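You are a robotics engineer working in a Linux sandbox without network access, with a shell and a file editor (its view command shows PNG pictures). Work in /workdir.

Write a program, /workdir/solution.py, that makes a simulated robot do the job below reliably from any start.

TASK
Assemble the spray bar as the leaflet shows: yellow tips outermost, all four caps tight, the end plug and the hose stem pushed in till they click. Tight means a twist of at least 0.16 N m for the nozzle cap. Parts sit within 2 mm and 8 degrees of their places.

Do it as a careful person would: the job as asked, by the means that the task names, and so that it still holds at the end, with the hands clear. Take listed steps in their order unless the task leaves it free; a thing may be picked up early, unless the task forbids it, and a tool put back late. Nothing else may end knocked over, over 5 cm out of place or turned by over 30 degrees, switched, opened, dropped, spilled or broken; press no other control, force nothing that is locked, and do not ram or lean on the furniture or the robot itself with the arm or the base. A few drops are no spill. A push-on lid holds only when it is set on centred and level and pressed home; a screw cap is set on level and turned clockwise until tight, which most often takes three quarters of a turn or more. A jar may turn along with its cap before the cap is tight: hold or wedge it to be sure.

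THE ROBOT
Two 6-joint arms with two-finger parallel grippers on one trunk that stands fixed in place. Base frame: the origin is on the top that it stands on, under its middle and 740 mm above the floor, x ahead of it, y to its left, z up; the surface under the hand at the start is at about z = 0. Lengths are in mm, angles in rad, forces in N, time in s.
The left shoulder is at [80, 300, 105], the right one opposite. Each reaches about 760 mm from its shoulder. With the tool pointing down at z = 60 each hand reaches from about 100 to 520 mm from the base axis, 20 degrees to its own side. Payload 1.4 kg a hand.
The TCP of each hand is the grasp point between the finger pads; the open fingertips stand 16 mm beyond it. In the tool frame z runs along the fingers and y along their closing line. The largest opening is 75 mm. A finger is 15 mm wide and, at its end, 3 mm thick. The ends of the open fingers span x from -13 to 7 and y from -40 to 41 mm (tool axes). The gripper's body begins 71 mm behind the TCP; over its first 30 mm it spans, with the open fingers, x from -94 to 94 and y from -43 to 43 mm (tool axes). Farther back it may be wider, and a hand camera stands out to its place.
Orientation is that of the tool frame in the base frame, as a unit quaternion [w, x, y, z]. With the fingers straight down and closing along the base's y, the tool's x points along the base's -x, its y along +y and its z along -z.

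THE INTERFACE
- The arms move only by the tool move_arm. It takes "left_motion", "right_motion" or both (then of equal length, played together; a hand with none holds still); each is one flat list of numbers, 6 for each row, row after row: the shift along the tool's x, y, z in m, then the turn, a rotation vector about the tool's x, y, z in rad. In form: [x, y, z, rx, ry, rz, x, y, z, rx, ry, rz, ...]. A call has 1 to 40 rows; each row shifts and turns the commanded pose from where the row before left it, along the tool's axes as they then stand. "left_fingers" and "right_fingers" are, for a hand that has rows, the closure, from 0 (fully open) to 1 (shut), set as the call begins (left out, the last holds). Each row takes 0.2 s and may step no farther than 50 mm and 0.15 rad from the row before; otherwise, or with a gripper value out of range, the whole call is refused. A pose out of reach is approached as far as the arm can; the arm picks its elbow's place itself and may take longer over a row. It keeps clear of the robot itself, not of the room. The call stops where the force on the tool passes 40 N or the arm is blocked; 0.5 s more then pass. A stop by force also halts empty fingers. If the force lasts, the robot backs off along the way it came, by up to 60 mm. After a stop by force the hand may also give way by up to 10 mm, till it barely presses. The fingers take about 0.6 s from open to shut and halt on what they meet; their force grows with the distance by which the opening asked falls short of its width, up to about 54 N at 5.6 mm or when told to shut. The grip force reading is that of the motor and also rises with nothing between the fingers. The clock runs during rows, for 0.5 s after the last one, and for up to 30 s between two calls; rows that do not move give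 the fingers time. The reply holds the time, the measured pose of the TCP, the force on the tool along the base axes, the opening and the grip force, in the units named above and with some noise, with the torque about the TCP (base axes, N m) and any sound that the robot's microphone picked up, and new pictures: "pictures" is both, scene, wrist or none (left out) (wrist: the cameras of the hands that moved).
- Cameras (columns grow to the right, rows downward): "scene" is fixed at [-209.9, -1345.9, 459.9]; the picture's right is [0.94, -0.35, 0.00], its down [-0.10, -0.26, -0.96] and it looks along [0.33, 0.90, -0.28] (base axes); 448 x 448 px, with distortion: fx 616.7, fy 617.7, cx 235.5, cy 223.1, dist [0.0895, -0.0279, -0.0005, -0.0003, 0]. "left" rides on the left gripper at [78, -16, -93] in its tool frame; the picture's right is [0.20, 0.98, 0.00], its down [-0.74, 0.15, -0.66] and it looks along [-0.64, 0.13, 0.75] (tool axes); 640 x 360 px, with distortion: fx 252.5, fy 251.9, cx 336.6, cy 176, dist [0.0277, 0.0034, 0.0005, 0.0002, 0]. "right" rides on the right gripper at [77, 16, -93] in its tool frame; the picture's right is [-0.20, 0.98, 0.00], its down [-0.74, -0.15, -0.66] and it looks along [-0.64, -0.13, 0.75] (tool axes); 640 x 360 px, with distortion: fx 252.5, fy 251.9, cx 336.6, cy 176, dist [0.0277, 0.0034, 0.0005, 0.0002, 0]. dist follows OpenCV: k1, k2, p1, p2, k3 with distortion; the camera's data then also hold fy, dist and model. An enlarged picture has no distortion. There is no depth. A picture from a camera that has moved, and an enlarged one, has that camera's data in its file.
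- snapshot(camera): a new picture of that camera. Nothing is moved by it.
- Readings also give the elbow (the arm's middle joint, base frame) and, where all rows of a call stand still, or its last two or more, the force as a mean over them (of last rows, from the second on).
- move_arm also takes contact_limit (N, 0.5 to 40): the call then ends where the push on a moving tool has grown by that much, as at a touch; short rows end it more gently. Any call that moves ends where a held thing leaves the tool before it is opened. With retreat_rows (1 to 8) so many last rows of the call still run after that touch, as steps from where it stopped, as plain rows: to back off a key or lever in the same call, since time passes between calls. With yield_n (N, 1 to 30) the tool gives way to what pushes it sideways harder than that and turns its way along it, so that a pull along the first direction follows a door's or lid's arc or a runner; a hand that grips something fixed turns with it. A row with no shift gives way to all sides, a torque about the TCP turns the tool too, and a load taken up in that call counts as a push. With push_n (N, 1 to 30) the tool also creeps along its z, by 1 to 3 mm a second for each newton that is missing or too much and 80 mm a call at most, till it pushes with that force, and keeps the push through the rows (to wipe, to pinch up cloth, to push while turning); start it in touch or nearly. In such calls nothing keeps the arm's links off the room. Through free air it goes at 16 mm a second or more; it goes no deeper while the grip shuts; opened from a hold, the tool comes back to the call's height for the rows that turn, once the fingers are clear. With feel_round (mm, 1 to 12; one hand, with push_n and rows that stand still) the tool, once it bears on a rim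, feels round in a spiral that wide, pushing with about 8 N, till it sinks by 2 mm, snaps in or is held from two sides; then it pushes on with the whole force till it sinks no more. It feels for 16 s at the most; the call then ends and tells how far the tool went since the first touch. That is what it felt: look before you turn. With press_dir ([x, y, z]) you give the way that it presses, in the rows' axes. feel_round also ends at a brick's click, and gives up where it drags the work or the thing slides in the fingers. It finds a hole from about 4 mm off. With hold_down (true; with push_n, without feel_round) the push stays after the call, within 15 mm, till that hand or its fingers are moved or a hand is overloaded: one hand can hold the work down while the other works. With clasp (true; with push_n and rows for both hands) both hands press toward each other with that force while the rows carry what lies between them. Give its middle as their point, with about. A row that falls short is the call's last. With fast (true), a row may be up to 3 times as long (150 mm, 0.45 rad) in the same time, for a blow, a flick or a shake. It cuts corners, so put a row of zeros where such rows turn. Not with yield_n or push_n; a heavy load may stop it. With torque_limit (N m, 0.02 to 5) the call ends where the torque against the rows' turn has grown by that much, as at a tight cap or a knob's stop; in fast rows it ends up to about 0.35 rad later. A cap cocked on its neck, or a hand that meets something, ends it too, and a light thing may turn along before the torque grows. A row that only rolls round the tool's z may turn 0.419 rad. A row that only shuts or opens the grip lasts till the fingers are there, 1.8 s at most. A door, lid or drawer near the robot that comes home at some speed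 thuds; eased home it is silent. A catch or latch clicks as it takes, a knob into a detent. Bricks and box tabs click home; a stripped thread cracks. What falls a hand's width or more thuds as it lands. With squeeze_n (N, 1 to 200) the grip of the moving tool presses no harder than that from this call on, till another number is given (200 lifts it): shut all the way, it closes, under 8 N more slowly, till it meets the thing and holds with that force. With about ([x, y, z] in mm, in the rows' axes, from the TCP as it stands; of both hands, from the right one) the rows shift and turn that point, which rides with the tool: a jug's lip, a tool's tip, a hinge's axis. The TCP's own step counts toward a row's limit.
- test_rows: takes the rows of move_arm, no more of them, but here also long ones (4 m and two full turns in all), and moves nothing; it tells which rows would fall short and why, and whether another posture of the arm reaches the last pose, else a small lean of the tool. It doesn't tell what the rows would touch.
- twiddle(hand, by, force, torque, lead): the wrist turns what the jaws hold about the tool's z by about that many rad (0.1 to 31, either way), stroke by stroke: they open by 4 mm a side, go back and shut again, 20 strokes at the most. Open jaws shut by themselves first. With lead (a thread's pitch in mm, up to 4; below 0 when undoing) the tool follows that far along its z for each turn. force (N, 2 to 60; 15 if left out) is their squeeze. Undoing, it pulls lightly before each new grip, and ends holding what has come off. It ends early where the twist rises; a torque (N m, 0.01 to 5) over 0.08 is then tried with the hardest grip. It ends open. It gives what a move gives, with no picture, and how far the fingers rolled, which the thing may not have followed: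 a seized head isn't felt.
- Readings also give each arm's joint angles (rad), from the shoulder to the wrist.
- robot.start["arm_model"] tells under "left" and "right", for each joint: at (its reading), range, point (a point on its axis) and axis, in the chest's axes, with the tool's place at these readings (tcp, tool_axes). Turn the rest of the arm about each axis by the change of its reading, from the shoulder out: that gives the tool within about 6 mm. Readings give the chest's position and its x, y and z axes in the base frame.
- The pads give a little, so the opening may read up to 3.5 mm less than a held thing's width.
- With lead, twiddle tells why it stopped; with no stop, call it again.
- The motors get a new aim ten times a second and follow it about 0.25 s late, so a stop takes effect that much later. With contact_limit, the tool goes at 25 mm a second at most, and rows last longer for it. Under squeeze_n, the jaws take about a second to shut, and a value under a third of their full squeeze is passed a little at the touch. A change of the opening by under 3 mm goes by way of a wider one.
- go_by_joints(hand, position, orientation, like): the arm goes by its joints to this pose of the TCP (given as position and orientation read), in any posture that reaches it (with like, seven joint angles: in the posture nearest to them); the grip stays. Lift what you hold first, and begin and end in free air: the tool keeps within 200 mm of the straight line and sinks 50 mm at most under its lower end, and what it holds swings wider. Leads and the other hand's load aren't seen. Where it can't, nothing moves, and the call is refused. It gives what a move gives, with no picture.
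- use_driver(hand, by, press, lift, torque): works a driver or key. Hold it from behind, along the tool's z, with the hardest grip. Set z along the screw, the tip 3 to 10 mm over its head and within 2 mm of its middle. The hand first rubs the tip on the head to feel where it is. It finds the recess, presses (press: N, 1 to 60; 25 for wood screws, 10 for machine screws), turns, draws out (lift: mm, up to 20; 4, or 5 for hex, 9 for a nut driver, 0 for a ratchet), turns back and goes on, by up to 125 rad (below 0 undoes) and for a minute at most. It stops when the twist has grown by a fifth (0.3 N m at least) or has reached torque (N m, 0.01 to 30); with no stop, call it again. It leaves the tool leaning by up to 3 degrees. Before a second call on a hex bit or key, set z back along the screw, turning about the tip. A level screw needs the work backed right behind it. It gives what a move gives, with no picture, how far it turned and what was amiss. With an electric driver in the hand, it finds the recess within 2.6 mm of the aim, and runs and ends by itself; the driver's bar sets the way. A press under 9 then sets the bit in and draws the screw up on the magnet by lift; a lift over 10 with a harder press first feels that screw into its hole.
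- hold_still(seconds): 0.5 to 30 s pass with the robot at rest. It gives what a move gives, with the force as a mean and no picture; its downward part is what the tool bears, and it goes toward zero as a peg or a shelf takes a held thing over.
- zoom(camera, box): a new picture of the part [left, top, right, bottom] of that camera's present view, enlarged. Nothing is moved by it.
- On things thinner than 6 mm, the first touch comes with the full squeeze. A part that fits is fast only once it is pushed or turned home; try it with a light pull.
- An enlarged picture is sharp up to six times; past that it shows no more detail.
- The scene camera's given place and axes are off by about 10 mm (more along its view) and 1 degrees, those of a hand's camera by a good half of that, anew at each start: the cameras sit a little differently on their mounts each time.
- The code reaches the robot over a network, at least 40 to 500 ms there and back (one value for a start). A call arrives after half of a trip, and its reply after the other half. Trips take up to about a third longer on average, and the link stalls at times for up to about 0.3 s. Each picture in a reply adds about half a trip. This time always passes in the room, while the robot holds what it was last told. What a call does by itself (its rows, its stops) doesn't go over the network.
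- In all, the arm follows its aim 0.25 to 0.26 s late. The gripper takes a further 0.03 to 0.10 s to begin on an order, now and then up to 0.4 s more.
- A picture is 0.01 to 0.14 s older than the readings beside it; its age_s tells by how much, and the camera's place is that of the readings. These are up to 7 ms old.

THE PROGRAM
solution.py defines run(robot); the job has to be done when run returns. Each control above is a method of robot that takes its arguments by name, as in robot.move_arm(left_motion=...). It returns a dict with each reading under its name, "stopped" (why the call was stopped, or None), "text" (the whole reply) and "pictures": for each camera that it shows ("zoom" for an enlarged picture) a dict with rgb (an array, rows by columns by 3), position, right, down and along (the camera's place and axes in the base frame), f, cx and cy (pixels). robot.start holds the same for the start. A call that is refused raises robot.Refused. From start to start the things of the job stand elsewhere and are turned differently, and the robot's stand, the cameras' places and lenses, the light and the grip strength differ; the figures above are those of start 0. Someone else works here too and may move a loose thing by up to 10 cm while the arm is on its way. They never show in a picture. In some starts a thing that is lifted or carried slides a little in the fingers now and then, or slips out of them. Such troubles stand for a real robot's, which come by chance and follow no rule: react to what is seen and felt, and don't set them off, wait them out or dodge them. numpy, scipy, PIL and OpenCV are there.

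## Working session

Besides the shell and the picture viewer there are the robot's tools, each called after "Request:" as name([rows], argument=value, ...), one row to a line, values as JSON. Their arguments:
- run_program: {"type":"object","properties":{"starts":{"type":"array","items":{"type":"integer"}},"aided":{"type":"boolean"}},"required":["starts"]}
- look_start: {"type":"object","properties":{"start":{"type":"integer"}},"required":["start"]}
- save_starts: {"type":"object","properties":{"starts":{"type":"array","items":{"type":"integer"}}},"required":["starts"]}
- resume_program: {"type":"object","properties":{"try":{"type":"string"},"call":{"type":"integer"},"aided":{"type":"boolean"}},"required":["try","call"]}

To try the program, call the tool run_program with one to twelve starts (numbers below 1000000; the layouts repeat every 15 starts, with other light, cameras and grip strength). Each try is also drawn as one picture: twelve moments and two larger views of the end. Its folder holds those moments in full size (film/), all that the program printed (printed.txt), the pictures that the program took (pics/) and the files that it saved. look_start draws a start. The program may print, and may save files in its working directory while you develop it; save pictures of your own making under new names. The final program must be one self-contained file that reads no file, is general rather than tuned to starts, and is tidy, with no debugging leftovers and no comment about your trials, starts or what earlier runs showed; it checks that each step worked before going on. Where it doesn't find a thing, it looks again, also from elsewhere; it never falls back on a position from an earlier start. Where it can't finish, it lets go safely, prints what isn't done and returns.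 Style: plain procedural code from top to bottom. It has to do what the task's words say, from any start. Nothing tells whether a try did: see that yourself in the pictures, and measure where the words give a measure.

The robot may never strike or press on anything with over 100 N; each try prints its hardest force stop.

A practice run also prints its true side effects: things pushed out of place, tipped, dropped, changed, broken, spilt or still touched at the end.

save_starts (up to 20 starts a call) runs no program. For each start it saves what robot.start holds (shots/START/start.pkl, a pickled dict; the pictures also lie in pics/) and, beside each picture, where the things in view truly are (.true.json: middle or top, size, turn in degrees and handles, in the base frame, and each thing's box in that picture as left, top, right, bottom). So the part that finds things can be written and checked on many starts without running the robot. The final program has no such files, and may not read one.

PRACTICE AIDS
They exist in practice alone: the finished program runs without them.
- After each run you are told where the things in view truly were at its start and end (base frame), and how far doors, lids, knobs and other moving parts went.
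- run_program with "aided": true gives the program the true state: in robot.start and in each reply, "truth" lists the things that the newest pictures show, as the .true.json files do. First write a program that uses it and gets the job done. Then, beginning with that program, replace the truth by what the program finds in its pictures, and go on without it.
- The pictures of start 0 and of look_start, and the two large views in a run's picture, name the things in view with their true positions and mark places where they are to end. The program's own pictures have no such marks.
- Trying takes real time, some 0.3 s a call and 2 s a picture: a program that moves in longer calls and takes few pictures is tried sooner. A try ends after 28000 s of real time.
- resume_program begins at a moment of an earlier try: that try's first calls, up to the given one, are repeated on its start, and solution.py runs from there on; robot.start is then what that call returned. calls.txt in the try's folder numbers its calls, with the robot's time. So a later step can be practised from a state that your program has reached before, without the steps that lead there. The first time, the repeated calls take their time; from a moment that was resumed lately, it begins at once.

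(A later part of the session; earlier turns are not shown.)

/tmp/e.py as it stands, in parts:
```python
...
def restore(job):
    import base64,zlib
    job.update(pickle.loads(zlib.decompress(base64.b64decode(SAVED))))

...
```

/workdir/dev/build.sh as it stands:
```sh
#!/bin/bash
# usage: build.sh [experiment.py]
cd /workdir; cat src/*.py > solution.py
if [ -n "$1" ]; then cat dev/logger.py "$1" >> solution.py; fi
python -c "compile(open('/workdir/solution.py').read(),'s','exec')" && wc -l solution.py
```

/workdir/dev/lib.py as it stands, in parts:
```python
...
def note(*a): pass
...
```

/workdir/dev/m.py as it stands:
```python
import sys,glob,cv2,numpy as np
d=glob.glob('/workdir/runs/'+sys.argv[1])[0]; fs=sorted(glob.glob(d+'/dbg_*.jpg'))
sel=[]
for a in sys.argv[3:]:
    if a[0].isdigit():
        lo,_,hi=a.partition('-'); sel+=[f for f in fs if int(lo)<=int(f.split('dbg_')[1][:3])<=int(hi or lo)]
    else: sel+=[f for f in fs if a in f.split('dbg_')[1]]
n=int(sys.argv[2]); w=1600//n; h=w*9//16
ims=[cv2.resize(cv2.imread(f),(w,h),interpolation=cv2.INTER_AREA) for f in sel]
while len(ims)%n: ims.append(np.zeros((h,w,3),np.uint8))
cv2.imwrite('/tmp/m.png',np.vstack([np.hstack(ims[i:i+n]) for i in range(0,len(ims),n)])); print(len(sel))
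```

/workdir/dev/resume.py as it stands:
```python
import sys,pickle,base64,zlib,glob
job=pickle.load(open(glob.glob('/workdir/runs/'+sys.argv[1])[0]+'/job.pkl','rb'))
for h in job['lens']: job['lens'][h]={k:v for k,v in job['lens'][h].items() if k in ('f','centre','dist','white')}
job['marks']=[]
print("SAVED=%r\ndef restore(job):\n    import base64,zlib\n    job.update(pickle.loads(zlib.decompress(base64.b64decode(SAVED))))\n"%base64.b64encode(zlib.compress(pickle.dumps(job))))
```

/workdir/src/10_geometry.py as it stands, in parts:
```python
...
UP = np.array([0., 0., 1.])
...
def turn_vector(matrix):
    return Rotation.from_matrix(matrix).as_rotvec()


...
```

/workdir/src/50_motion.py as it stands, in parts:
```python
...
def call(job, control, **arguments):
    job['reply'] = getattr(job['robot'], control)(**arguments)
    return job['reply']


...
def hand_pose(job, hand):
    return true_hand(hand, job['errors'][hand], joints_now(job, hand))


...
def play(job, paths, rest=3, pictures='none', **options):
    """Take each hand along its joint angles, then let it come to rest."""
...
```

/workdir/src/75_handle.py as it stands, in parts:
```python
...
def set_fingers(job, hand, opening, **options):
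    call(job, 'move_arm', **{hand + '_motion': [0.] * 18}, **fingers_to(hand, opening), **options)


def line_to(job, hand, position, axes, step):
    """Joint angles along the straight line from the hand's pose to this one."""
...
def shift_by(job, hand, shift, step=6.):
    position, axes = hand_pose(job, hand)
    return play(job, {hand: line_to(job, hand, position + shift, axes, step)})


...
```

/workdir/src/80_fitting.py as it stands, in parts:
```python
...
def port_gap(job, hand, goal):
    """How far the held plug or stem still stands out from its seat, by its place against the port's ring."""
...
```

```bash
cd /workdir; grep -v "held\|  goal\|aside\|regrip\|stroke\|gripped\|at grip\|pick miss" runs/013_start0/notes.txt | sed '/PLAN orange/,$d' | cut -c1-200; echo; echo ------;  grep -v "held\|  goal\|aside\|regrip\|stroke\|gripped\|at grip" runs/013_start7/notes.txt | sed -n '/PLAN red/,$p' | cut -c1-200 | head -70
```

```text
20 green 4 [(array([310., -45.,  27.]), 13), (array([283.,  19.,  27.]), 13), (array([423., 112.,  25.]), 10), (array([ 441., -103.,   26.]), 9)]
20 yellow 2 [(array([ 269., -177.,   12.]), 11), (array([ 269., -240.,    9.]), 10)]
20 red 2 [(array([ 380., -423.,   10.]), 10), (array([ 290., -565.,   12.]), 5)]
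20 black 4 [(array([309., 208.,  11.]), 10.0), (array([ 131., -162.,   11.]), 9.9), (array([ 175., -314.,   11.]), 9.9), (array([ 193., -172.,   11.]), 8.6), (array([ 329., -102.,   11.]), 7.8), (arra
20 orange 1 [(array([269., 133.,  10.]), 12)]
20 blue 1 [(array([ 377., -545.,    9.]), 7)]
20 PLAN green [423.4 111.5   0. ] [0. 0. 1.] (4.3, 'left', 5.76, 0.3, 3, array([349.7, -88.6,  54. ])) 3.3
22  examined (array([424.3, 110.3,   0.7]), array([-0.,  0.,  1.]), 1.0) [('filter', [416, 106, 15], 0)]
37   push -0.0 lead 2.0 [1.6, -1.7, 1.7] True None
40   seated True [-0.5  0.2 -0.1] [('filter', [340, -93, 69], 0)]
40 PLAN green [283.   19.1   0. ] [0. 0. 1.] (3.2, 'right', 0.26, 0.15, 2, array([ 350.6, -166.6,   54. ])) 6.1
43  examined (array([283.7,  20.2,   0.4]), array([0., 0., 1.]), 1.0) [('filter', [275, 15, 15], 0)]
56   push 1.2 lead 3.2 [1.8, 0.1, 3.7] True None
59   seated True [ 0.1  0.1 -0.1] [('filter', [340, -171, 69], 0)]
59 PLAN green [310.  -44.9   0. ] [0. 0. 1.] (4.1, 'right', 2.88, 0.0, 1, array([ 351.5, -244.6,   54. ])) 3.9
61  examined (array([310. , -44.3,   0.8]), array([0., 0., 1.]), 1.0) [('filter', [301, -49, 15], 0)]
73   push 19.4 lead 21.4 [-0.9, -2.9, 14.2] False None
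83   push 0.6 lead 2.6 [0.3, -0.9, 3.8] True None
86   seated True [-0.2  0.3 -0.1] [('filter', [340, -249, 69], 0)]
86 PLAN green [ 441.2 -102.7    0. ] [0. 0. 1.] (3.4, 'right', 5.5, 0.15, 0, array([ 352.4, -322.6,   54. ])) 2.7
88  examined (array([ 442.3, -102.4,   -1.5]), array([0., 0., 1.]), 1.0) [('filter', [432, -108, 15], 0)]
101   push 0.1 lead 2.1 [2.5, -0.4, 3.5] True None
104   seated True [ 0.2 -1.  -0.2] [('filter', [340, -327, 69], 0)]
104 PLAN yellow [ 268.8 -240.3    0. ] [0. 0. 1.] (2.3, 'right', 0.0, 0.15, 0, array([ 352.4, -322.6,   78. ])) 2.6
106  examined (array([ 260.5, -241. ,   12.3]), array([ 1. ,  0.1, -0.2]), 1.0) [('ay tip', [258, -244, 8], 104)]
106 PLAN yellow [ 260.5 -241.    12.3] [ 1.   0.1 -0.2] (4.0, 'right', 6.02, 2.16, None, array([ 450. , -249.8,   10.6])) 9.9
108  examined (array([ 260.8, -240.6,   11.9]), array([ 1. ,  0.1, -0.2]), 1.0) [('ay tip', [258, -244, 8], 104)]
120 laid down [ 449.  -250.1    9.6] [-0.  -1.  -0.2]
120 PLAN yellow [ 449.  -250.1    9.6] [-0.  -1.  -0.2] (3.6, 'right', 3.14, -1.11, 0, array([ 352.4, -322.6,   78. ])) 0.8
122  examined (array([ 446.8, -247.4,   10.2]), array([ 0. , -1. , -0.3]), 1.0) [('ay tip', [436, -264, 8], 104)]
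138   push -1.1 lead 0.9 [0.2, 0.1, 0.9] True None
141   seated True [ 0.1  0.6 -2.6] [('ay tip', [340, -327, 89], 0), ('filter', [340, -327, 69], 0)]
141 PLAN yellow [ 269.3 -177.3    0. ] [0. 0. 1.] (3.0, 'right', 5.5, 0.15, 3, array([349.7, -88.6,  78. ])) 2.4
143  examined (array([ 271.2, -176.6,    1.4]), array([0., 0., 1.]), 0.97) [('ay tip', [259, -181, 11], 0)]
158   push 0.6 lead 2.6 [1.8, 1.4, 5.4] True None
161   seated True [-0.2 -1.   0.5] [('filter', [340, -93, 69], 0), ('ay tip', [340, -93, 89], 0)]
161 PLAN red [ 290.2 -564.5    0. ] [0. 0. 1.] (2.8, 'right', 4.45, 0.15, 1, array([ 351.5, -244.6,   78. ])) 1.9
164  examined (array([ 292.2, -566. ,    3.4]), array([0., 0., 1.]), 1.0) [('ay tip', [276, -568, 11], 0)]
175   push 0.0 lead 2.0 [-0.2, -0.3, 2.4] True None
178   seated True [-1.1 -0.4  0.6] [('filter', [340, -249, 69], 0), ('ay tip', [339, -249, 89], 0)]
178 PLAN red [ 380.4 -422.6    0. ] [0. 0. 1.] (2.4, 'right', 4.45, 0.15, 2, array([ 350.6, -166.6,   78. ])) 2.0
180  examined (array([ 382.4, -423.3,    1.4]), array([0., 0., 1.]), 1.0) [('ay tip', [368, -427, 11], 0)]
193   push 0.0 lead 2.0 [1.7, -1.2, 3.7] True None
196   seated True [-0.  -0.6  0.5] [('ay tip', [340, -171, 89], 0), ('filter', [340, -171, 69], 0)]
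196 PLAN black [309.  208.4   0. ] [0. 0. 1.] (3.2, 'left', 4.45, 0.45, 3, array([349.7, -88.6,  73.5])) 1.9
199  examined (array([305.2, 207.5,   0. ]), array([ 0., -0.,  1.]), 0.83) [('le cap', [301, 205, 11], 0)]
199 PLAN black [305.2 207.5   0. ] [ 0. -0.  1.] (3.3, 'left', 0.0, 0.45, 3, array([349.7, -88.6,  73.5])) 0.4
201  examined (array([308.7, 209.2,   0.3]), array([0., 0., 1.]), 0.94) [('le cap', [301, 205, 11], 0)]
212   push -0.4 lead 1.6 [2.5, -3.5, 1.5] True None
215    >> ['left hand out of reach, approached as far as the arm can: row 4 (row 4: joint 4 at its end (1 is at the should']
247    >> ['stopped in row 3 (right hand): the torque grew by the amount asked; the commanded pose is now the measured one']
251   cap done True 721 True [ 0.4  2.1 -8.3] [('filter', [340, -93, 69], 0), ('ay tip', [340, -93, 89], 0), ('le cap', [340, -93, 79], 0)]
251 PLAN black [ 175.  -313.6    0. ] [0. 0. 1.] (2.6, 'right', 5.24, 0.0, 0, array([ 352.4, -322.6,   73.5])) 2.3
253  examined (array([ 176.2, -312.2,    2.4]), array([ 0., -0.,  1.]), 0.76) [('le cap', [163, -314, 11], 0)]
253 PLAN black [ 176.2 -312.2    2.4] [ 0. -0.  1.] (4.2, 'right', 5.76, -0.2, 0, array([ 352.4, -322.6,   73.5])) 0.6
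255  examined (array([ 175.9, -311.5,    1.5]), array([ 0., -0.,  1.]), 0.58) [('le cap', [163, -314, 11], 0)]
263 MISS
270 laid down [ 411.4 -380.5   -0. ] [-0. -0.  1.]
270 PLAN black [ 411.4 -380.5   -0. ] [-0. -0.  1.] (2.0, 'right', 0.52, 0.15, 0, array([ 352.4, -322.6,   73.5])) 0.5
272  examined (array([ 412.6, -380.4,   -0.7]), array([0., 0., 1.]), 0.81) [('le cap', [398, -386, 11], 0)]
287   push -0.7 lead 1.3 [0.5, -0.7, 3.6] True None
317    >> ['stopped in row 3 (right hand): the torque grew by the amount asked; the commanded pose is now the measured one']
321   cap done True 721 True [ 0.2 -0.5 -5.1] [('ay tip', [340, -326, 89], 0), ('filter', [340, -327, 69], 0), ('le cap', [340, -327, 79], 0)]
321 PLAN black [ 131.  -161.6    0. ] [0. 0. 1.] (1.9, 'right', 6.02, 0.15, 2, array([ 350.6, -166.6,   73.5])) 2.4
323  examined (array([ 131. , -160.6,    1.9]), array([ 0., -0.,  1.]), 0.89) [('le cap', [119, -164, 11], 0)]
323 PLAN black [ 131.  -160.6    1.9] [ 0. -0.  1.] (1.9, 'right', 0.0, 0.15, 2, array([ 350.6, -166.6,   73.5])) 1.0
325  examined (array([ 131.2, -160.3,    1.6]), array([0., 0., 1.]), 0.9) [('le cap', [119, -164, 11], 0)]
336   push -0.6 lead 1.4 [0.7, 0.9, 4.1] True None
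361    >> ['stopped in row 12 (right hand): the torque grew by the amount asked; the commanded pose is now the measured on']
365   cap done True 719 True [ 0.8 -0.9 -5.3] [('ay tip', [339, -171, 89], 0), ('filter', [340, -171, 69], 0), ('le cap', [340, -171, 79], 0)]
365 PLAN black [ 193.  -171.6    0. ] [0. 0. 1.] (2.5, 'right', 0.26, 0.15, 1, array([ 351.5, -244.6,   73.5])) 1.2
367  examined (array([ 192.1, -168. ,    0.6]), array([0., 0., 1.]), 0.81) [('le cap', [180, -172, 11], 0)]
367 PLAN black [ 192.1 -168.     0.6] [0. 0. 1.] (2.4, 'right', 0.0, 0.15, 1, array([ 351.5, -244.6,   73.5])) 0.6
369  examined (array([ 192.2, -168.1,    0.4]), array([ 0., -0.,  1.]), 0.8) [('le cap', [180, -172, 11], 0)]
382   push 0.7 lead 2.7 [1.0, 0.6, 2.4] True None
407    >> ['stopped in row 12 (right hand): the torque grew by the amount asked; the commanded pose is now the measured on']
411   cap done True 720 True [-0.1 -1.8 -3.9] [('filter', [340, -249, 69], 0), ('ay tip', [340, -249, 89], 0), ('le cap', [340, -249, 79], 0)]

------
218 PLAN red [239.9 107.5   0. ] [0. 0. 1.] (5.0, 'right', 0.0, 0.15, 2, array([331.7, -19.7,  78. ])) 2.1
220  examined (array([231.9, 111.2,  11.1]), array([ 1. , -0.1, -0.3]), 0.48) [('ay tip', [248, 107, 11], 0)]
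220 MISS
220 LOST red None
241 green 0 []
241 yellow 0 []
241 red 2 [(array([ 286., -122.,   11.]), 13), (array([240., 107.,  12.]), 12)]
241 black 4 [(array([156., -37.,  11.]), 10.0), (array([158., -35.,  11.]), 10.0), (array([450., 283.,  11.]), 10.0), (array([ 276., -377.,   11.]), 10.0), (array([ 498., -407.,   11.]), 10.0), (array
241 orange 1 [(array([232., 261.,  10.]), 14)]
241 blue 1 [(array([ 501., -276.,    9.]), 6)]
241 PLAN red [ 285.5 -121.5    0. ] [0. 0. 1.] (3.0, 'right', 5.76, 0.45, 1, array([331.6, -97.7,  78. ])) 4.0
243  examined (array([ 285.4, -120.1,    0.2]), array([ 0., -0.,  1.]), 0.99) [('ay tip', [293, -123, 11], 0)]
245   pick miss [-0.4  0.2 -0.1]
254   push -0.4 lead 1.6 [1.5, 0.0, 3.7] True None
257   seated True [ 0.3 -1.   0.5] [('filter', [340, -99, 69], 0), ('ay tip', [340, -99, 89], 0)]
257 PLAN red [239.7 107.3   0. ] [0. 0. 1.] (8.0, 'right', 0.0, 0.15, 2, array([331.7, -19.7,  78. ])) 2.0
259  examined (array([230.5, 111.3,  12.4]), array([ 1. , -0.1, -0.3]), 0.49) [('ay tip', [248, 107, 11], 0)]
259 MISS
259 LOST red None
280 green 0 []
280 yellow 0 []
280 red 1 [(array([240., 107.,  12.]), 11)]
280 black 4 [(array([156., -37.,  11.]), 10.0), (array([ 498., -407.,   11.]), 10.0), (array([ 276., -377.,   11.]), 10.0), (array([450., 285.,  11.]), 9.9), (array([ 312., -115.,   11.]), 7.1), (arra
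280 orange 1 [(array([232., 262.,  10.]), 9)]
280 blue 1 [(array([ 500., -275.,   10.]), 5)]
280 PLAN red [239.7 107.3   0. ] [0. 0. 1.] (11.0, 'left', 0.0, 0.3, 2, array([331.7, -19.7,  78. ])) 2.3
282  examined (array([272.5, 119.4,  -5.9]), array([-0.4, -0.9, -0.3]), 0.15) [('ay tip', [248, 107, 11], 0)]
282 MISS
282 LOST red None
303 green 0 []
303 yellow 0 []
303 red 1 [(array([240., 107.,  12.]), 8)]
303 black 4 [(array([156., -37.,  11.]), 10.0), (array([ 500., -409.,   11.]), 10.0), (array([ 276., -377.,   11.]), 10.0), (array([450., 285.,  11.]), 9.9), (array([ 312., -107.,   11.]), 7.7), (arra
303 orange 1 [(array([231., 262.,  11.]), 8)]
303 blue 1 [(array([ 500., -274.,   10.]), 6)]
303 PLAN red [240.1 107.5   0. ] [0. 0. 1.] (13.0, 'right', 0.0, 0.15, 2, array([331.7, -19.7,  78. ])) 1.0
305  examined (array([230.4, 111.4,  12.9]), array([ 1. , -0.1, -0.3]), 0.46) [('ay tip', [248, 107, 11], 0)]
305 MISS
305 LOST red None
326 green 0 []
326 yellow 0 []
326 red 1 [(array([239., 107.,  11.]), 10)]
326 black 4 [(array([ 276., -377.,   11.]), 10.0), (array([156., -37.,  11.]), 10.0), (array([450., 285.,  11.]), 10.0), (array([ 498., -407.,   11.]), 10.0), (array([  36., -379.,   11.]), 7.4), (arr
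326 orange 1 [(array([232., 261.,  10.]), 14)]
326 blue 1 [(array([ 501., -276.,    9.]), 6)]
326 PLAN red [239.4 106.9   0. ] [0. 0. 1.] (16.2, 'right', 0.0, 0.15, 2, array([331.7, -19.7,  78. ])) 1.6
328  examined (array([231. , 111.1,  12. ]), array([ 1. , -0.1, -0.3]), 0.5) [('ay tip', [248, 107, 11], 0)]
328 MISS
328 LOST red None
349 green 0 []
349 yellow 0 []
349 red 1 [(array([240., 107.,  12.]), 12)]
349 black 4 [(array([156., -37.,  11.]), 10.0), (array([ 498., -407.,   11.]), 10.0), (array([ 276., -377.,   11.]), 10.0), (array([450., 285.,  11.]), 9.9), (array([ 312., -115.,   11.]), 7.2), (arra
349 orange 1 [(array([231., 262.,  10.]), 9)]
349 blue 1 [(array([ 500., -275.,   10.]), 5)]
349 PLAN red [239.8 107.5   0. ] [0. 0. 1.] (18.2, 'left', 0.0, 0.3, 2, array([331.7, -19.7,  78. ])) 1.6
351  examined (array([245.4, 111.2,   6. ]), array([ 0.8, -0.5, -0.2]), 0.28) [('ay tip', [248, 107, 11], 0)]
351 MISS
351 LOST red None
372 green 0 []
372 yellow 0 []
372 red 1 [(array([240., 108.,  13.]), 8)]
372 black 4 [(array([156., -37.,  11.]), 10.0), (array([ 498., -407.,   11.]), 10.0), (array([ 276., -377.,   11.]), 10.0), (array([450., 285.,  11.]), 9.8), (array([ 312., -107.,   11.]), 7.7), (arra
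372 orange 1 [(array([231., 262.,  11.]), 8)]
372 blue 1 [(array([ 501., -274.,    9.]), 6)]
372 PLAN red [239.9 107.5   0. ] [0. 0. 1.] (21.1, 'left', 0.0, 0.3, 2, array([331.7, -19.7,  78. ])) 2.0
374  examined (array([266.9,  98.7,  -0.7]), array([-0.4,  0.9, -0.3]), 0.14) [('ay tip', [248, 107, 11], 0)]
374 MISS
374 LOST red None
395 green 0 []
```

```bash
cd /workdir; python dev/m.py 013_start7 3 _220_ _259_ _282_ _305_ _351_ _374_; cp /tmp/m.png /tmp/m1.png; grep -n -A8 "^45[0-3] " runs/013_start0/notes.txt | cut -c1-150 | head -30; sed -n '/^255 /,/^263 /p;/^6[1-9] /p;/^7[0-9] /p;/^8[0-3] /p' runs/013_start0/notes.txt | cut -c1-150;  python dev/m.py 013_start0 3 _453_ _455_ _255_ _263_ _072_ _476_ 
```

```text
6
336:450   gripped 21.8 26.9 [-0.4  0.   9.5]
337:453   held [-1.  -0.   0.5] [ 0.1 -0.1  0.4] 0.88 47
338:453   goal [ 354.1 -360.    40.6] 0.59 36
339:453   aside [-0.1 -0.   0.3] gap 18.4 askew 0.3
340-455   held [-0.1  0.   0.5] [ 0.1 -0.5 -0.4] 0.62 33
341-455   goal [ 354.2 -362.1   38.1] 0.38 18
342-455 MISS
343-458   held [ 0.2  0.1 -0.6] [-0.   0.3  0.3] 0.89 48
344-462 laid down [ 345.2 -420.    10.2] [ 1. -0.  0.]
345-462 PLAN blue [ 345.2 -420.    10.2] [ 1. -0.  0.] (5.1, 'right', 0.0, 1.47, 'blue', array([ 352.8, -359. ,   40. ])) 0.4
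346-464  examined (array([ 342.4, -419.2,   11. ]), array([ 1., -0., -0.]), 0.96) [('e stem', [354, -424, 10], 90)]
347-466   pick miss [ 0.3 -0.1  1.4]
61  examined (array([310. , -44.3,   0.8]), array([0., 0., 1.]), 1.0) [('filter', [301, -49, 15], 0)]
63   pick miss [1.2 0.3 1.2]
65   at grip [1.2 0.3 0. ]
66   gripped 16.7 27.3 [ 0.8  0.  11.9]
70   held [-0.7  0.6  0.7] [ 1.3 -0.8 -3.4] 1.0 34
70   goal [ 352.3 -244.4   55.4] 1.0 37
70   aside [-0.2 -0.4  0. ] gap 20.5 askew 1.8
72   held [-0.   0.6 -0.2] [ 1.3 -0.1 -0.6] 1.0 33
72   goal [ 352.4 -244.7   54.8] 0.97 34
72   aside [ 0.3 -0.6  0. ] gap 5.1 askew 1.1
73   push 19.4 lead 21.4 [-0.9, -2.9, 14.2] False None
76   held [ 0.1 -0.  -0.9] [-0.  -0.3  0.7] 1.0 32
76   goal [ 352.3 -244.9   55.2] 1.0 32
76   aside [1.8 0.6 0. ] gap 10.7 askew 1.3
78   held [-0.2 -0.   0.2] [-0.  -0.2 -0.1] 1.0 33
78   goal [ 352.4 -244.4   55.2] 1.0 35
78   aside [-0.5 -1.8  0. ] gap 6.9 askew 0.3
80   held [-0.   0.  -0.1] [-0.  -0.2 -0.3] 1.0 32
80   goal [ 352.4 -244.6   54.9] 1.0 34
80   aside [0.9 0.4 0. ] gap 5.8 askew 0.2
82   held [ 0.1 -0.1 -0. ] [-0.1  0.   0.8] 1.0 33
82   goal [ 352.4 -244.5   55.1] 1.0 35
82   aside [-0.4 -0.6  0. ] gap 5.2 askew 0.3
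83   push 0.6 lead 2.6 [0.3, -0.9, 3.8] True None
255  examined (array([ 175.9, -311.5,    1.5]), array([ 0., -0.,  1.]), 0.58) [('le cap', [163, -314, 11], 0)]
257   pick miss [ 0.5 -0.6 -0.8]
259   at grip [ 0.  -1.1 -0.6]
260   gripped 29.3 25.9 [-0.9 -0.  10.8]
263   held [-11.6  -3.    8.3] [12.6 20.8  0.5] 0.47 66
10
```

View /tmp/m1.png

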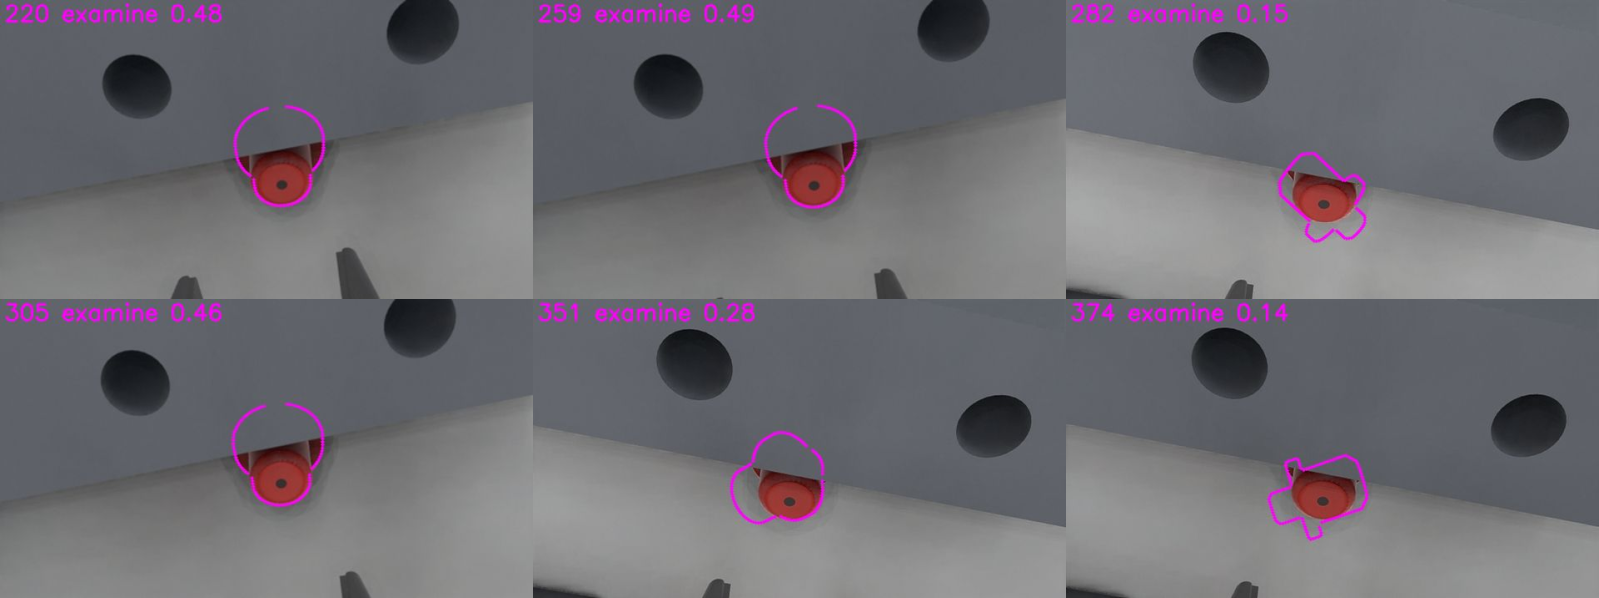

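View /tmp/m.png

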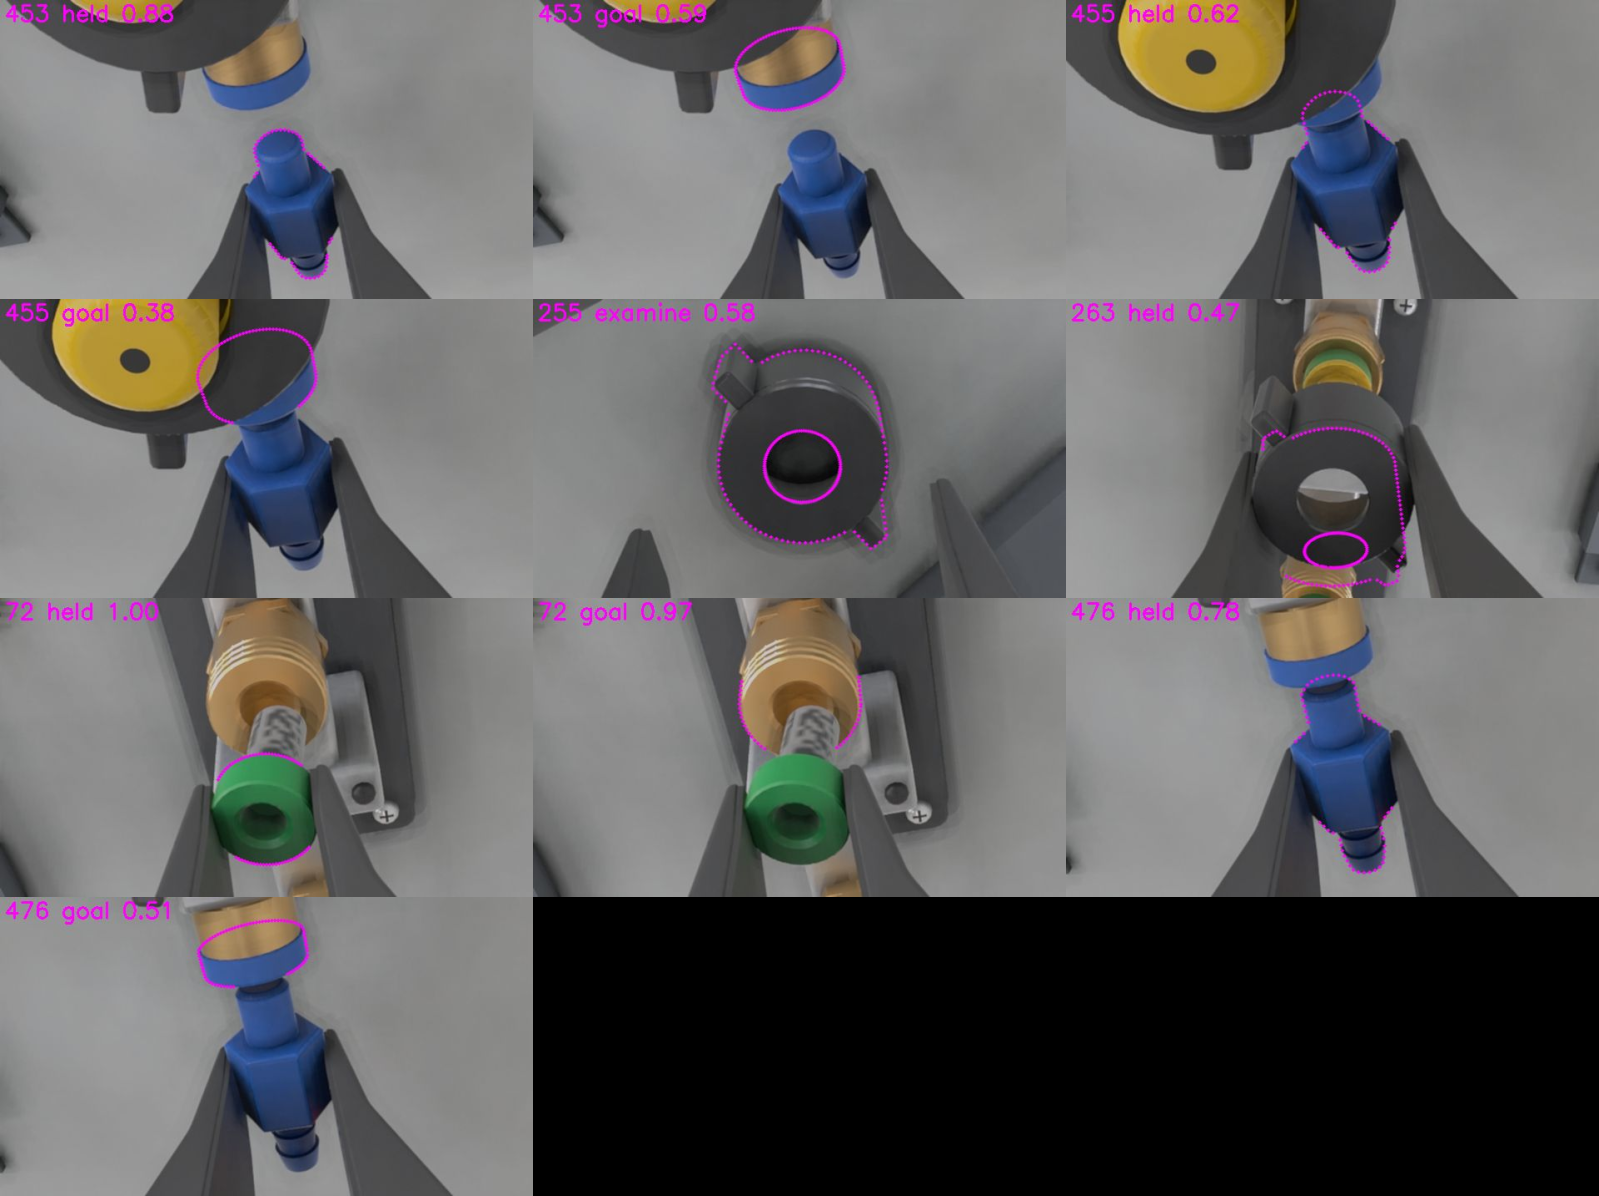

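```bash
cd /workdir; sed -n '372,378p' runs/013_start4/calls.txt | cut -c1-200; cat > /tmp/x.py <<'E'
def main(job):
    restore(job); hand='left'
    out=job['bar'][1][:,1]
    p0,a0=hand_pose(job,hand)
    def rep(t):
        p,a=hand_pose(job,hand); r=job['reply']
        print(t,round(r['time_s'],1),p-p0,np.degrees(turn_vector(a@a0.T)),r[hand+'_force'],[l[:200] for l in r['text'].split('\n') if not l.startswith(('left_','right_','left joints','right joints','chest','time_s'))])
    play(job,{hand:line_to(job,hand,p0-15*out,a0,2.5)}); rep('in')
    for k in range(2):
        call(job,'move_arm',left_motion=[0.]*6*10,push_n=9,press_dir=(-out@hand_pose(job,hand)[1]).tolist()); rep('push')
    call(job,'move_arm',left_motion=[0.]*6*5); rep('rest')
    set_fingers(job,hand,36); rep('open')
    shift_by(job,hand,25*UP); rep('up')
    job['robot'].zoom(camera=hand,box=[160,90,480,270])
    print([(t['name'],t['centre'],t['tilt']) for t in job['robot'].truth if 'plug' in t['name']])
E
python dev/resume.py 013_start4 | cat - /tmp/x.py > /tmp/e.py; dev/build.sh /tmp/e.py
```

```text
372 898.7 s move_arm
373 898.7 s zoom
374 901.3 s move_arm
375 901.3 s zoom
376 904.5 s move_arm
377 906.1 s move_arm
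378 907.7 s move_arm
1903 solution.py
```

Request:
resume_program(try="013_start4", call=374, aided=true)

```text
start 4: the program crashed; ended at 878 s after 0 calls; force stops 1, the hardest at 43 N; side effects: none; picture: runs/014_start4/film.png
truly, at the start (base frame, mm): tip filter middle [31.0, 142.0, 15.0], turned 98.0 degrees; tip filter middle [182.0, 211.0, 15.0], turned -135.0 degrees; spray tip middle [377.0, -441.0, 11.0], turned -117.0 degrees; tip filter middle [457.0, -209.0, 15.0], turned 18.0 degrees; spray tip middle [449.0, -25.0, 11.0], turned -124.0 degrees; tip filter middle [81.0, -152.0, 15.0], turned 41.0 degrees; spray tip middle [404.0, -28.0, 11.0], turned -78.0 degrees; nozzle cap middle [253.0, 241.0, 11.0], turned 157.0 degrees; nozzle cap middle [103.0, -65.0, 11.0], turned -102.0 degrees; nozzle cap middle [247.0, -432.0, 11.0], turned -81.0 degrees; nozzle cap middle [383.0, -297.0, 11.0], turned -55.0 degrees; end plug middle [382.0, 258.0, 10.0], turned -97.0 degrees; hose stem middle [434.0, -331.0, 10.0], turned 142.0 degrees; spray bar leaflet middle [595.0, -92.0, 133.0], turned -87.0 degrees
truly, at the end (base frame, mm): tip filter middle [340.0, -21.0, 69.0], turned -67.0 degrees; spray tip middle [340.0, -177.0, 89.0], turned 111.0 degrees; tip filter middle [340.0, -99.0, 69.0], turned 21.0 degrees; nozzle cap middle [340.0, 57.0, 79.0], turned 119.0 degrees; nozzle cap middle [103.0, -65.0, 11.0], turned -102.0 degrees; nozzle cap middle [340.0, -177.0, 79.0], turned 52.0 degrees; nozzle cap middle [383.0, -297.0, 11.0], turned -55.0 degrees; end plug middle [384.0, 261.0, 10.0], turned 13.0 degrees; hose stem middle [434.0, -331.0, 10.0], turned 142.0 degrees; spray bar leaflet middle [595.0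, -92.0, 133.0], turned -87.0 degrees
Traceback (most recent call last):
  File "solution.py", line 1867, in run
    robot=Log(robot); JOB[0]=dict(robot=robot); job=new_job(robot); JOB[0]=job
                                                    ~~~~~~~^^^^^^^
  File "solution.py", line 1820, in new_job
    mount={hand: relative(read_pose(start, hand), given_pose(start['pictures'][hand])) for hand in SIDE},
                                                             ~~~~~~~~~~~~~~~~~^^^^^^
KeyError: 'left'
```

```bash
cd /workdir; cat > /tmp/e.py <<'E'
STEPS=STEPS[4:]
def push_in(job, hand, goal, distance):
    out=goal['out']; p0,a0=hand_pose(job,hand)
    def rep(t):
        p,a=hand_pose(job,hand); r=job['reply']
        note(t,round(r['time_s'],1),p-p0+distance*out,np.degrees(turn_vector(a@a0.T)),r[hand+'_force'],[l[:200] for l in r['text'].split('\n') if not l.startswith(('left_','right_','left joints','right joints','chest','time_s'))])
    play(job,{hand:line_to(job,hand,p0-(distance-1)*out,a0,2.5)}); rep('in')
    for f in (7,10):
        call(job,'move_arm',**{hand+'_motion':[0.]*6*10},push_n=f,press_dir=(-out@hand_pose(job,hand)[1]).tolist()); rep('push')
    call(job,'move_arm',**{hand+'_motion':[0.]*6*5}); rep('rest')
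    port_gap(job,hand,goal)
    set_fingers(job,hand,36); rep('open')
    return True
E
dev/build.sh /tmp/e.py
```

```text
1896 solution.py
```

Request:
run_program(starts=[4,10], aided=true)

```text
start 4: the program ran to its end; ended at 180 s after 76 calls; force stops 0; side effects: none; picture: runs/015_start4/film.png
truly, at the start (base frame, mm): tip filter middle [31.0, 142.0, 15.0], turned 98.0 degrees; tip filter middle [182.0, 211.0, 15.0], turned -135.0 degrees; spray tip middle [377.0, -441.0, 11.0], turned -117.0 degrees; tip filter middle [457.0, -209.0, 15.0], turned 18.0 degrees; spray tip middle [449.0, -25.0, 11.0], turned -124.0 degrees; tip filter middle [81.0, -152.0, 15.0], turned 41.0 degrees; spray tip middle [404.0, -28.0, 11.0], turned -78.0 degrees; nozzle cap middle [253.0, 241.0, 11.0], turned 157.0 degrees; nozzle cap middle [103.0, -65.0, 11.0], turned -102.0 degrees; nozzle cap middle [247.0, -432.0, 11.0], turned -81.0 degrees; nozzle cap middle [383.0, -297.0, 11.0], turned -55.0 degrees; end plug middle [382.0, 258.0, 10.0], turned -97.0 degrees; hose stem middle [434.0, -331.0, 10.0], turned 142.0 degrees; spray bar leaflet middle [595.0, -92.0, 133.0], turned -87.0 degrees
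truly, at the end (base frame, mm): tip filter middle [31.0, 142.0, 15.0], turned 98.0 degrees; spray tip middle [305.0, -327.0, 11.0], turned -24.0 degrees; tip filter middle [182.0, 211.0, 15.0], turned -135.0 degrees; spray tip middle [377.0, -441.0, 11.0], turned -117.0 degrees; tip filter middle [457.0, -209.0, 15.0], turned 18.0 degrees; spray tip middle [449.0, -25.0, 11.0], turned -124.0 degrees; tip filter middle [81.0, -152.0, 15.0], turned 41.0 degrees; spray tip middle [404.0, -28.0, 11.0], turned -78.0 degrees; nozzle cap middle [253.0, 241.0, 11.0], turned 157.0 degrees; nozzle cap middle [103.0, -65.0, 11.0], turned -102.0 degrees; nozzle cap middle [247.0, -432.0, 11.0], turned -81.0 degrees; nozzle cap middle [383.0, -297.0, 11.0], turned -55.0 degrees; end plug middle [340.0, 110.0, 40.0], turned 177.0 degrees; hose stem middle [340.0, -239.0, 40.0], turned 0.0 degrees; clear strainer dome middle [230.0, -760.0, 29.0], turned -90.0 degrees; blue ring nut middle [320.0, -740.0, 9.0], turned -90.0 degrees
The spray bar is assembled.

start 10: the program ran to its end; ended at 197 s after 74 calls; force stops 0; side effects: none; picture: runs/015_start10/film.png
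truly, at the start (base frame, mm): tip filter middle [263.0, -86.0, 15.0], turned -14.0 degrees; spray tip middle [263.0, 259.0, 11.0], turned 22.0 degrees; tip filter middle [271.0, 57.0, 15.0], turned 143.0 degrees; spray tip middle [389.0, -174.0, 11.0], turned -161.0 degrees; tip filter middle [219.0, 350.0, 15.0], turned -42.0 degrees; spray tip middle [412.0, 147.0, 11.0], turned -125.0 degrees; tip filter middle [161.0, -163.0, 15.0], turned -129.0 degrees; spray tip middle [118.0, -5.0, 11.0], turned -155.0 degrees; nozzle cap middle [197.0, 423.0, 11.0], turned 15.0 degrees; nozzle cap middle [422.0, 212.0, 11.0], turned 3.0 degrees; nozzle cap middle [427.0, -4.0, 11.0], turned 106.0 degrees; nozzle cap middle [322.0, -325.0, 11.0], turned 158.0 degrees; end plug middle [279.0, 329.0, 10.0], turned -124.0 degrees; hose stem middle [517.0, -218.0, 10.0], turned 107.0 degrees; spray bar leaflet middle [611.0, 84.0, 133.0], turned -90.0 degrees; clogged screen middle [410.0, -640.0, 25.0], turned -90.0 degrees
truly, at the end (base frame, mm): tip filter middle [263.0, -86.0, 15.0], turned -14.0 degrees; spray tip middle [263.0, 259.0, 11.0], turned 22.0 degrees; tip filter middle [271.0, 57.0, 15.0], turned 143.0 degrees; spray tip middle [389.0, -174.0, 11.0], turned -161.0 degrees; tip filter middle [219.0, 350.0, 15.0], turned -42.0 degrees; spray tip middle [412.0, 147.0, 11.0], turned -125.0 degrees; tip filter middle [161.0, -163.0, 15.0], turned -129.0 degrees; spray tip middle [118.0, -5.0, 11.0], turned -155.0 degrees; nozzle cap middle [197.0, 423.0, 11.0], turned 15.0 degrees; nozzle cap middle [422.0, 212.0, 11.0], turned 3.0 degrees; nozzle cap middle [427.0, -4.0, 11.0], turned 106.0 degrees; nozzle cap middle [322.0, -325.0, 11.0], turned 158.0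 degrees; end plug middle [340.0, 210.0, 40.0], turned 177.0 degrees; hose stem middle [340.0, -139.0, 40.0], turned 0.0 degrees; clear strainer dome middle [230.0, -660.0, 29.0], turned -90.0 degrees; blue ring nut middle [320.0, -640.0, 9.0], turned -90.0 degrees
The spray bar is assembled.
```

```bash
cd /workdir; for s in 4 10; do grep -v ">>\|held\|  goal\|examined\|pick miss\|at grip" runs/015_start$s/notes.txt | cut -c1-250; done
```

```text
20 orange 1 [(array([376., 262.,   9.]), 13)]
20 blue 1 [(array([ 432., -327.,   11.]), 7)]
20 PLAN orange [360.  262.2   8.7] [1. 0. 0.] False 0.0
22 PLAN orange [383.4 241.5   9.3] [-0.3  1.   0. ] (2.2, 'left', 3.14, -1.41, 'orange', array([337.1,  94.9,  40. ])) 0.4
31   gripped 21.8 27.1 [-1.5  0.   9.3]
34   aside [1.1 0.  2.8] gap 20.4 askew 0.4
36   aside [-0.3 -0.   1.6] gap 5.0 askew 0.5
38   aside [-1.2 -0.  -0.6] gap 6.3 askew 0.3
40   aside [ 0.7  0.  -0.1] gap 3.7 askew 0.2
41 in 111.8 [-0.1  2.5 -0.9] [ 0.1  0.2 -0. ] [-1.9, 0.9, 1.2] []
42 push 114.4 [-1.1 -3.4 -0.4] [3.5 0.4 0.7] [-0.1, 6.2, -2.0] ['heard: snap']
43 push 117.0 [-1.1 -4.9  0.3] [7.5 0.6 1. ] [-0.3, 10.0, -1.0] []
44 rest 118.6 [-1.1 -4.9  0.3] [7.5 0.6 1. ] [0.1, 8.2, -1.2] []
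45   port gap [-0.  -1.6  0. ] 0.85
46 open 121.2 [ -1.7 -33.5  -0.5] [2.  0.3 0.1] [-0.2, 0.8, -0.4] []
49   seated True [ 0.1 -0.4 -0.5] [('d plug', [340, 110, 40], 90)]
49 PLAN blue [ 406.3 -327.4   10.5] [1. 0. 0.] False 0.0
52 PLAN blue [ 433.  -301.6    9.5] [-0. -1. -0.] (2.0, 'right', 3.14, -1.42, 'blue', array([ 338. , -211.9,   40. ])) 0.5
61   gripped 21.6 26.1 [-0.3  0.   9.6]
64   aside [ 0.1  0.  -0. ] gap 17.4 askew 0.4
66   aside [-0.  -0.  -0.3] gap 5.1 askew 0.0
67 in 162.6 [-0.5 -7.7  1.1] [-1.8 -0.4 -0.4] [0.6, -1.9, -1.4] []
68 push 165.2 [ 0.7  5.7 -1.4] [-3.3 -0.6 -0.4] [0.1, -3.8, -4.1] ['heard: snap']
69 push 167.8 [ 0.8  7.2 -1.2] [-6.6 -0.6 -0.8] [0.7, -9.2, -3.6] []
70 rest 169.3 [ 0.8  7.3 -1.3] [-6.6 -0.6 -0.8] [1.1, -9.3, -3.8] []
71   port gap [ 0.1 -0.9  0. ] 0.64
72 open 170.9 [-0.1 33.2 -0.1] [-1.2 -0.3  0.4] [-2.0, -1.0, -1.6] []
75   seated True [ 0.9  3.7 -2.8] [('e stem', [340, -239, 40], 90)]
75 NOT SEATED
20 orange 1 [(array([283., 330.,  10.]), 11)]
20 blue 1 [(array([ 520., -219.,    9.]), 8)]
20 PLAN orange [266.1 330.3  10.5] [1. 0. 0.] False 0.0
22 PLAN orange [280.1 312.1   9.9] [ 0.2  1.  -0. ] (2.1, 'left', 3.14, -1.43, 'orange', array([343.7, 191.3,  40. ])) 0.4
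31   gripped 21.7 30.5 [-1.2  0.  10.4]
34   aside [-0.6  0.   1.1] gap 19.7 askew 0.3
36   aside [ 1.1 -0.  -0. ] gap 5.4 askew 0.3
38   aside [-0.8  0.   1. ] gap 5.2 askew 0.2
40   aside [ 0.6 -0.   0.3] gap 5.6 askew 0.6
41 in 124.8 [-0.7  2.8 -0.3] [0.2 0.2 0.2] [-1.2, 1.0, -0.8] []
42 push 127.5 [-1.1 -2.4 -0.5] [2.8 0.  0.5] [-0.4, 4.9, -2.2] ['heard: snap']
43 push 130.3 [-1.  -3.8 -0. ] [6.  0.2 0.8] [0.1, 9.7, -3.1] []
44 rest 132.0 [-1.  -3.8 -0. ] [6.1 0.2 0.6] [0.6, 9.0, -2.3] []
45   port gap [ 0.3 -0.2 -0. ] 1.0
46 open 135.1 [ -2.6 -30.4  -0.2] [ 0.8  0.5 -0.3] [-0.8, 0.1, 0.5] []
49   seated True [ 0.   0.3 -0. ] [('d plug', [340, 210, 40], 90)]
49 PLAN blue [ 494.1 -219.4    9.5] [1. 0. 0.] False 0.0
52 PLAN blue [ 534.9 -197.3   10.6] [-0.6 -0.8  0. ] (2.7, 'right', 3.14, -1.22, 'blue', array([ 342.7, -115.5,   40. ])) 0.4
59   gripped 21.9 31.0 [-1.6  0.   8.7]
62   aside [ 1.2 -0.   2.8] gap 18.2 askew 0.3
64   aside [-0.6  0.  -0.1] gap 6.1 askew 0.4
65 in 178.0 [ 0.5 -1.6  0.1] [-0.4 -0.4 -0.1] [-1.0, -1.5, -0.7] []
66 push 180.8 [-0.1  3.8  0.1] [-2.7 -0.2 -1. ] [-1.5, -6.9, 0.9] ['heard: snap']
67 push 183.5 [-0.2  5.1  0.4] [-6.3 -0.3 -1.5] [-3.2, -10.6, 2.3] []
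68 rest 185.3 [-0.3  4.9  0.5] [-6.3 -0.3 -1.5] [-1.2, -9.4, 1.7] []
69   port gap [ 0.1 -0.9  0.1] 0.97
70 open 187.2 [ 2.4 28.7  1.7] [-1.3 -0.5 -0.2] [-0.8, -1.4, 0.1] []
73   seated True [ 0.1  2.3 -0.1] [('e stem', [340, -139, 40], 90)]
```

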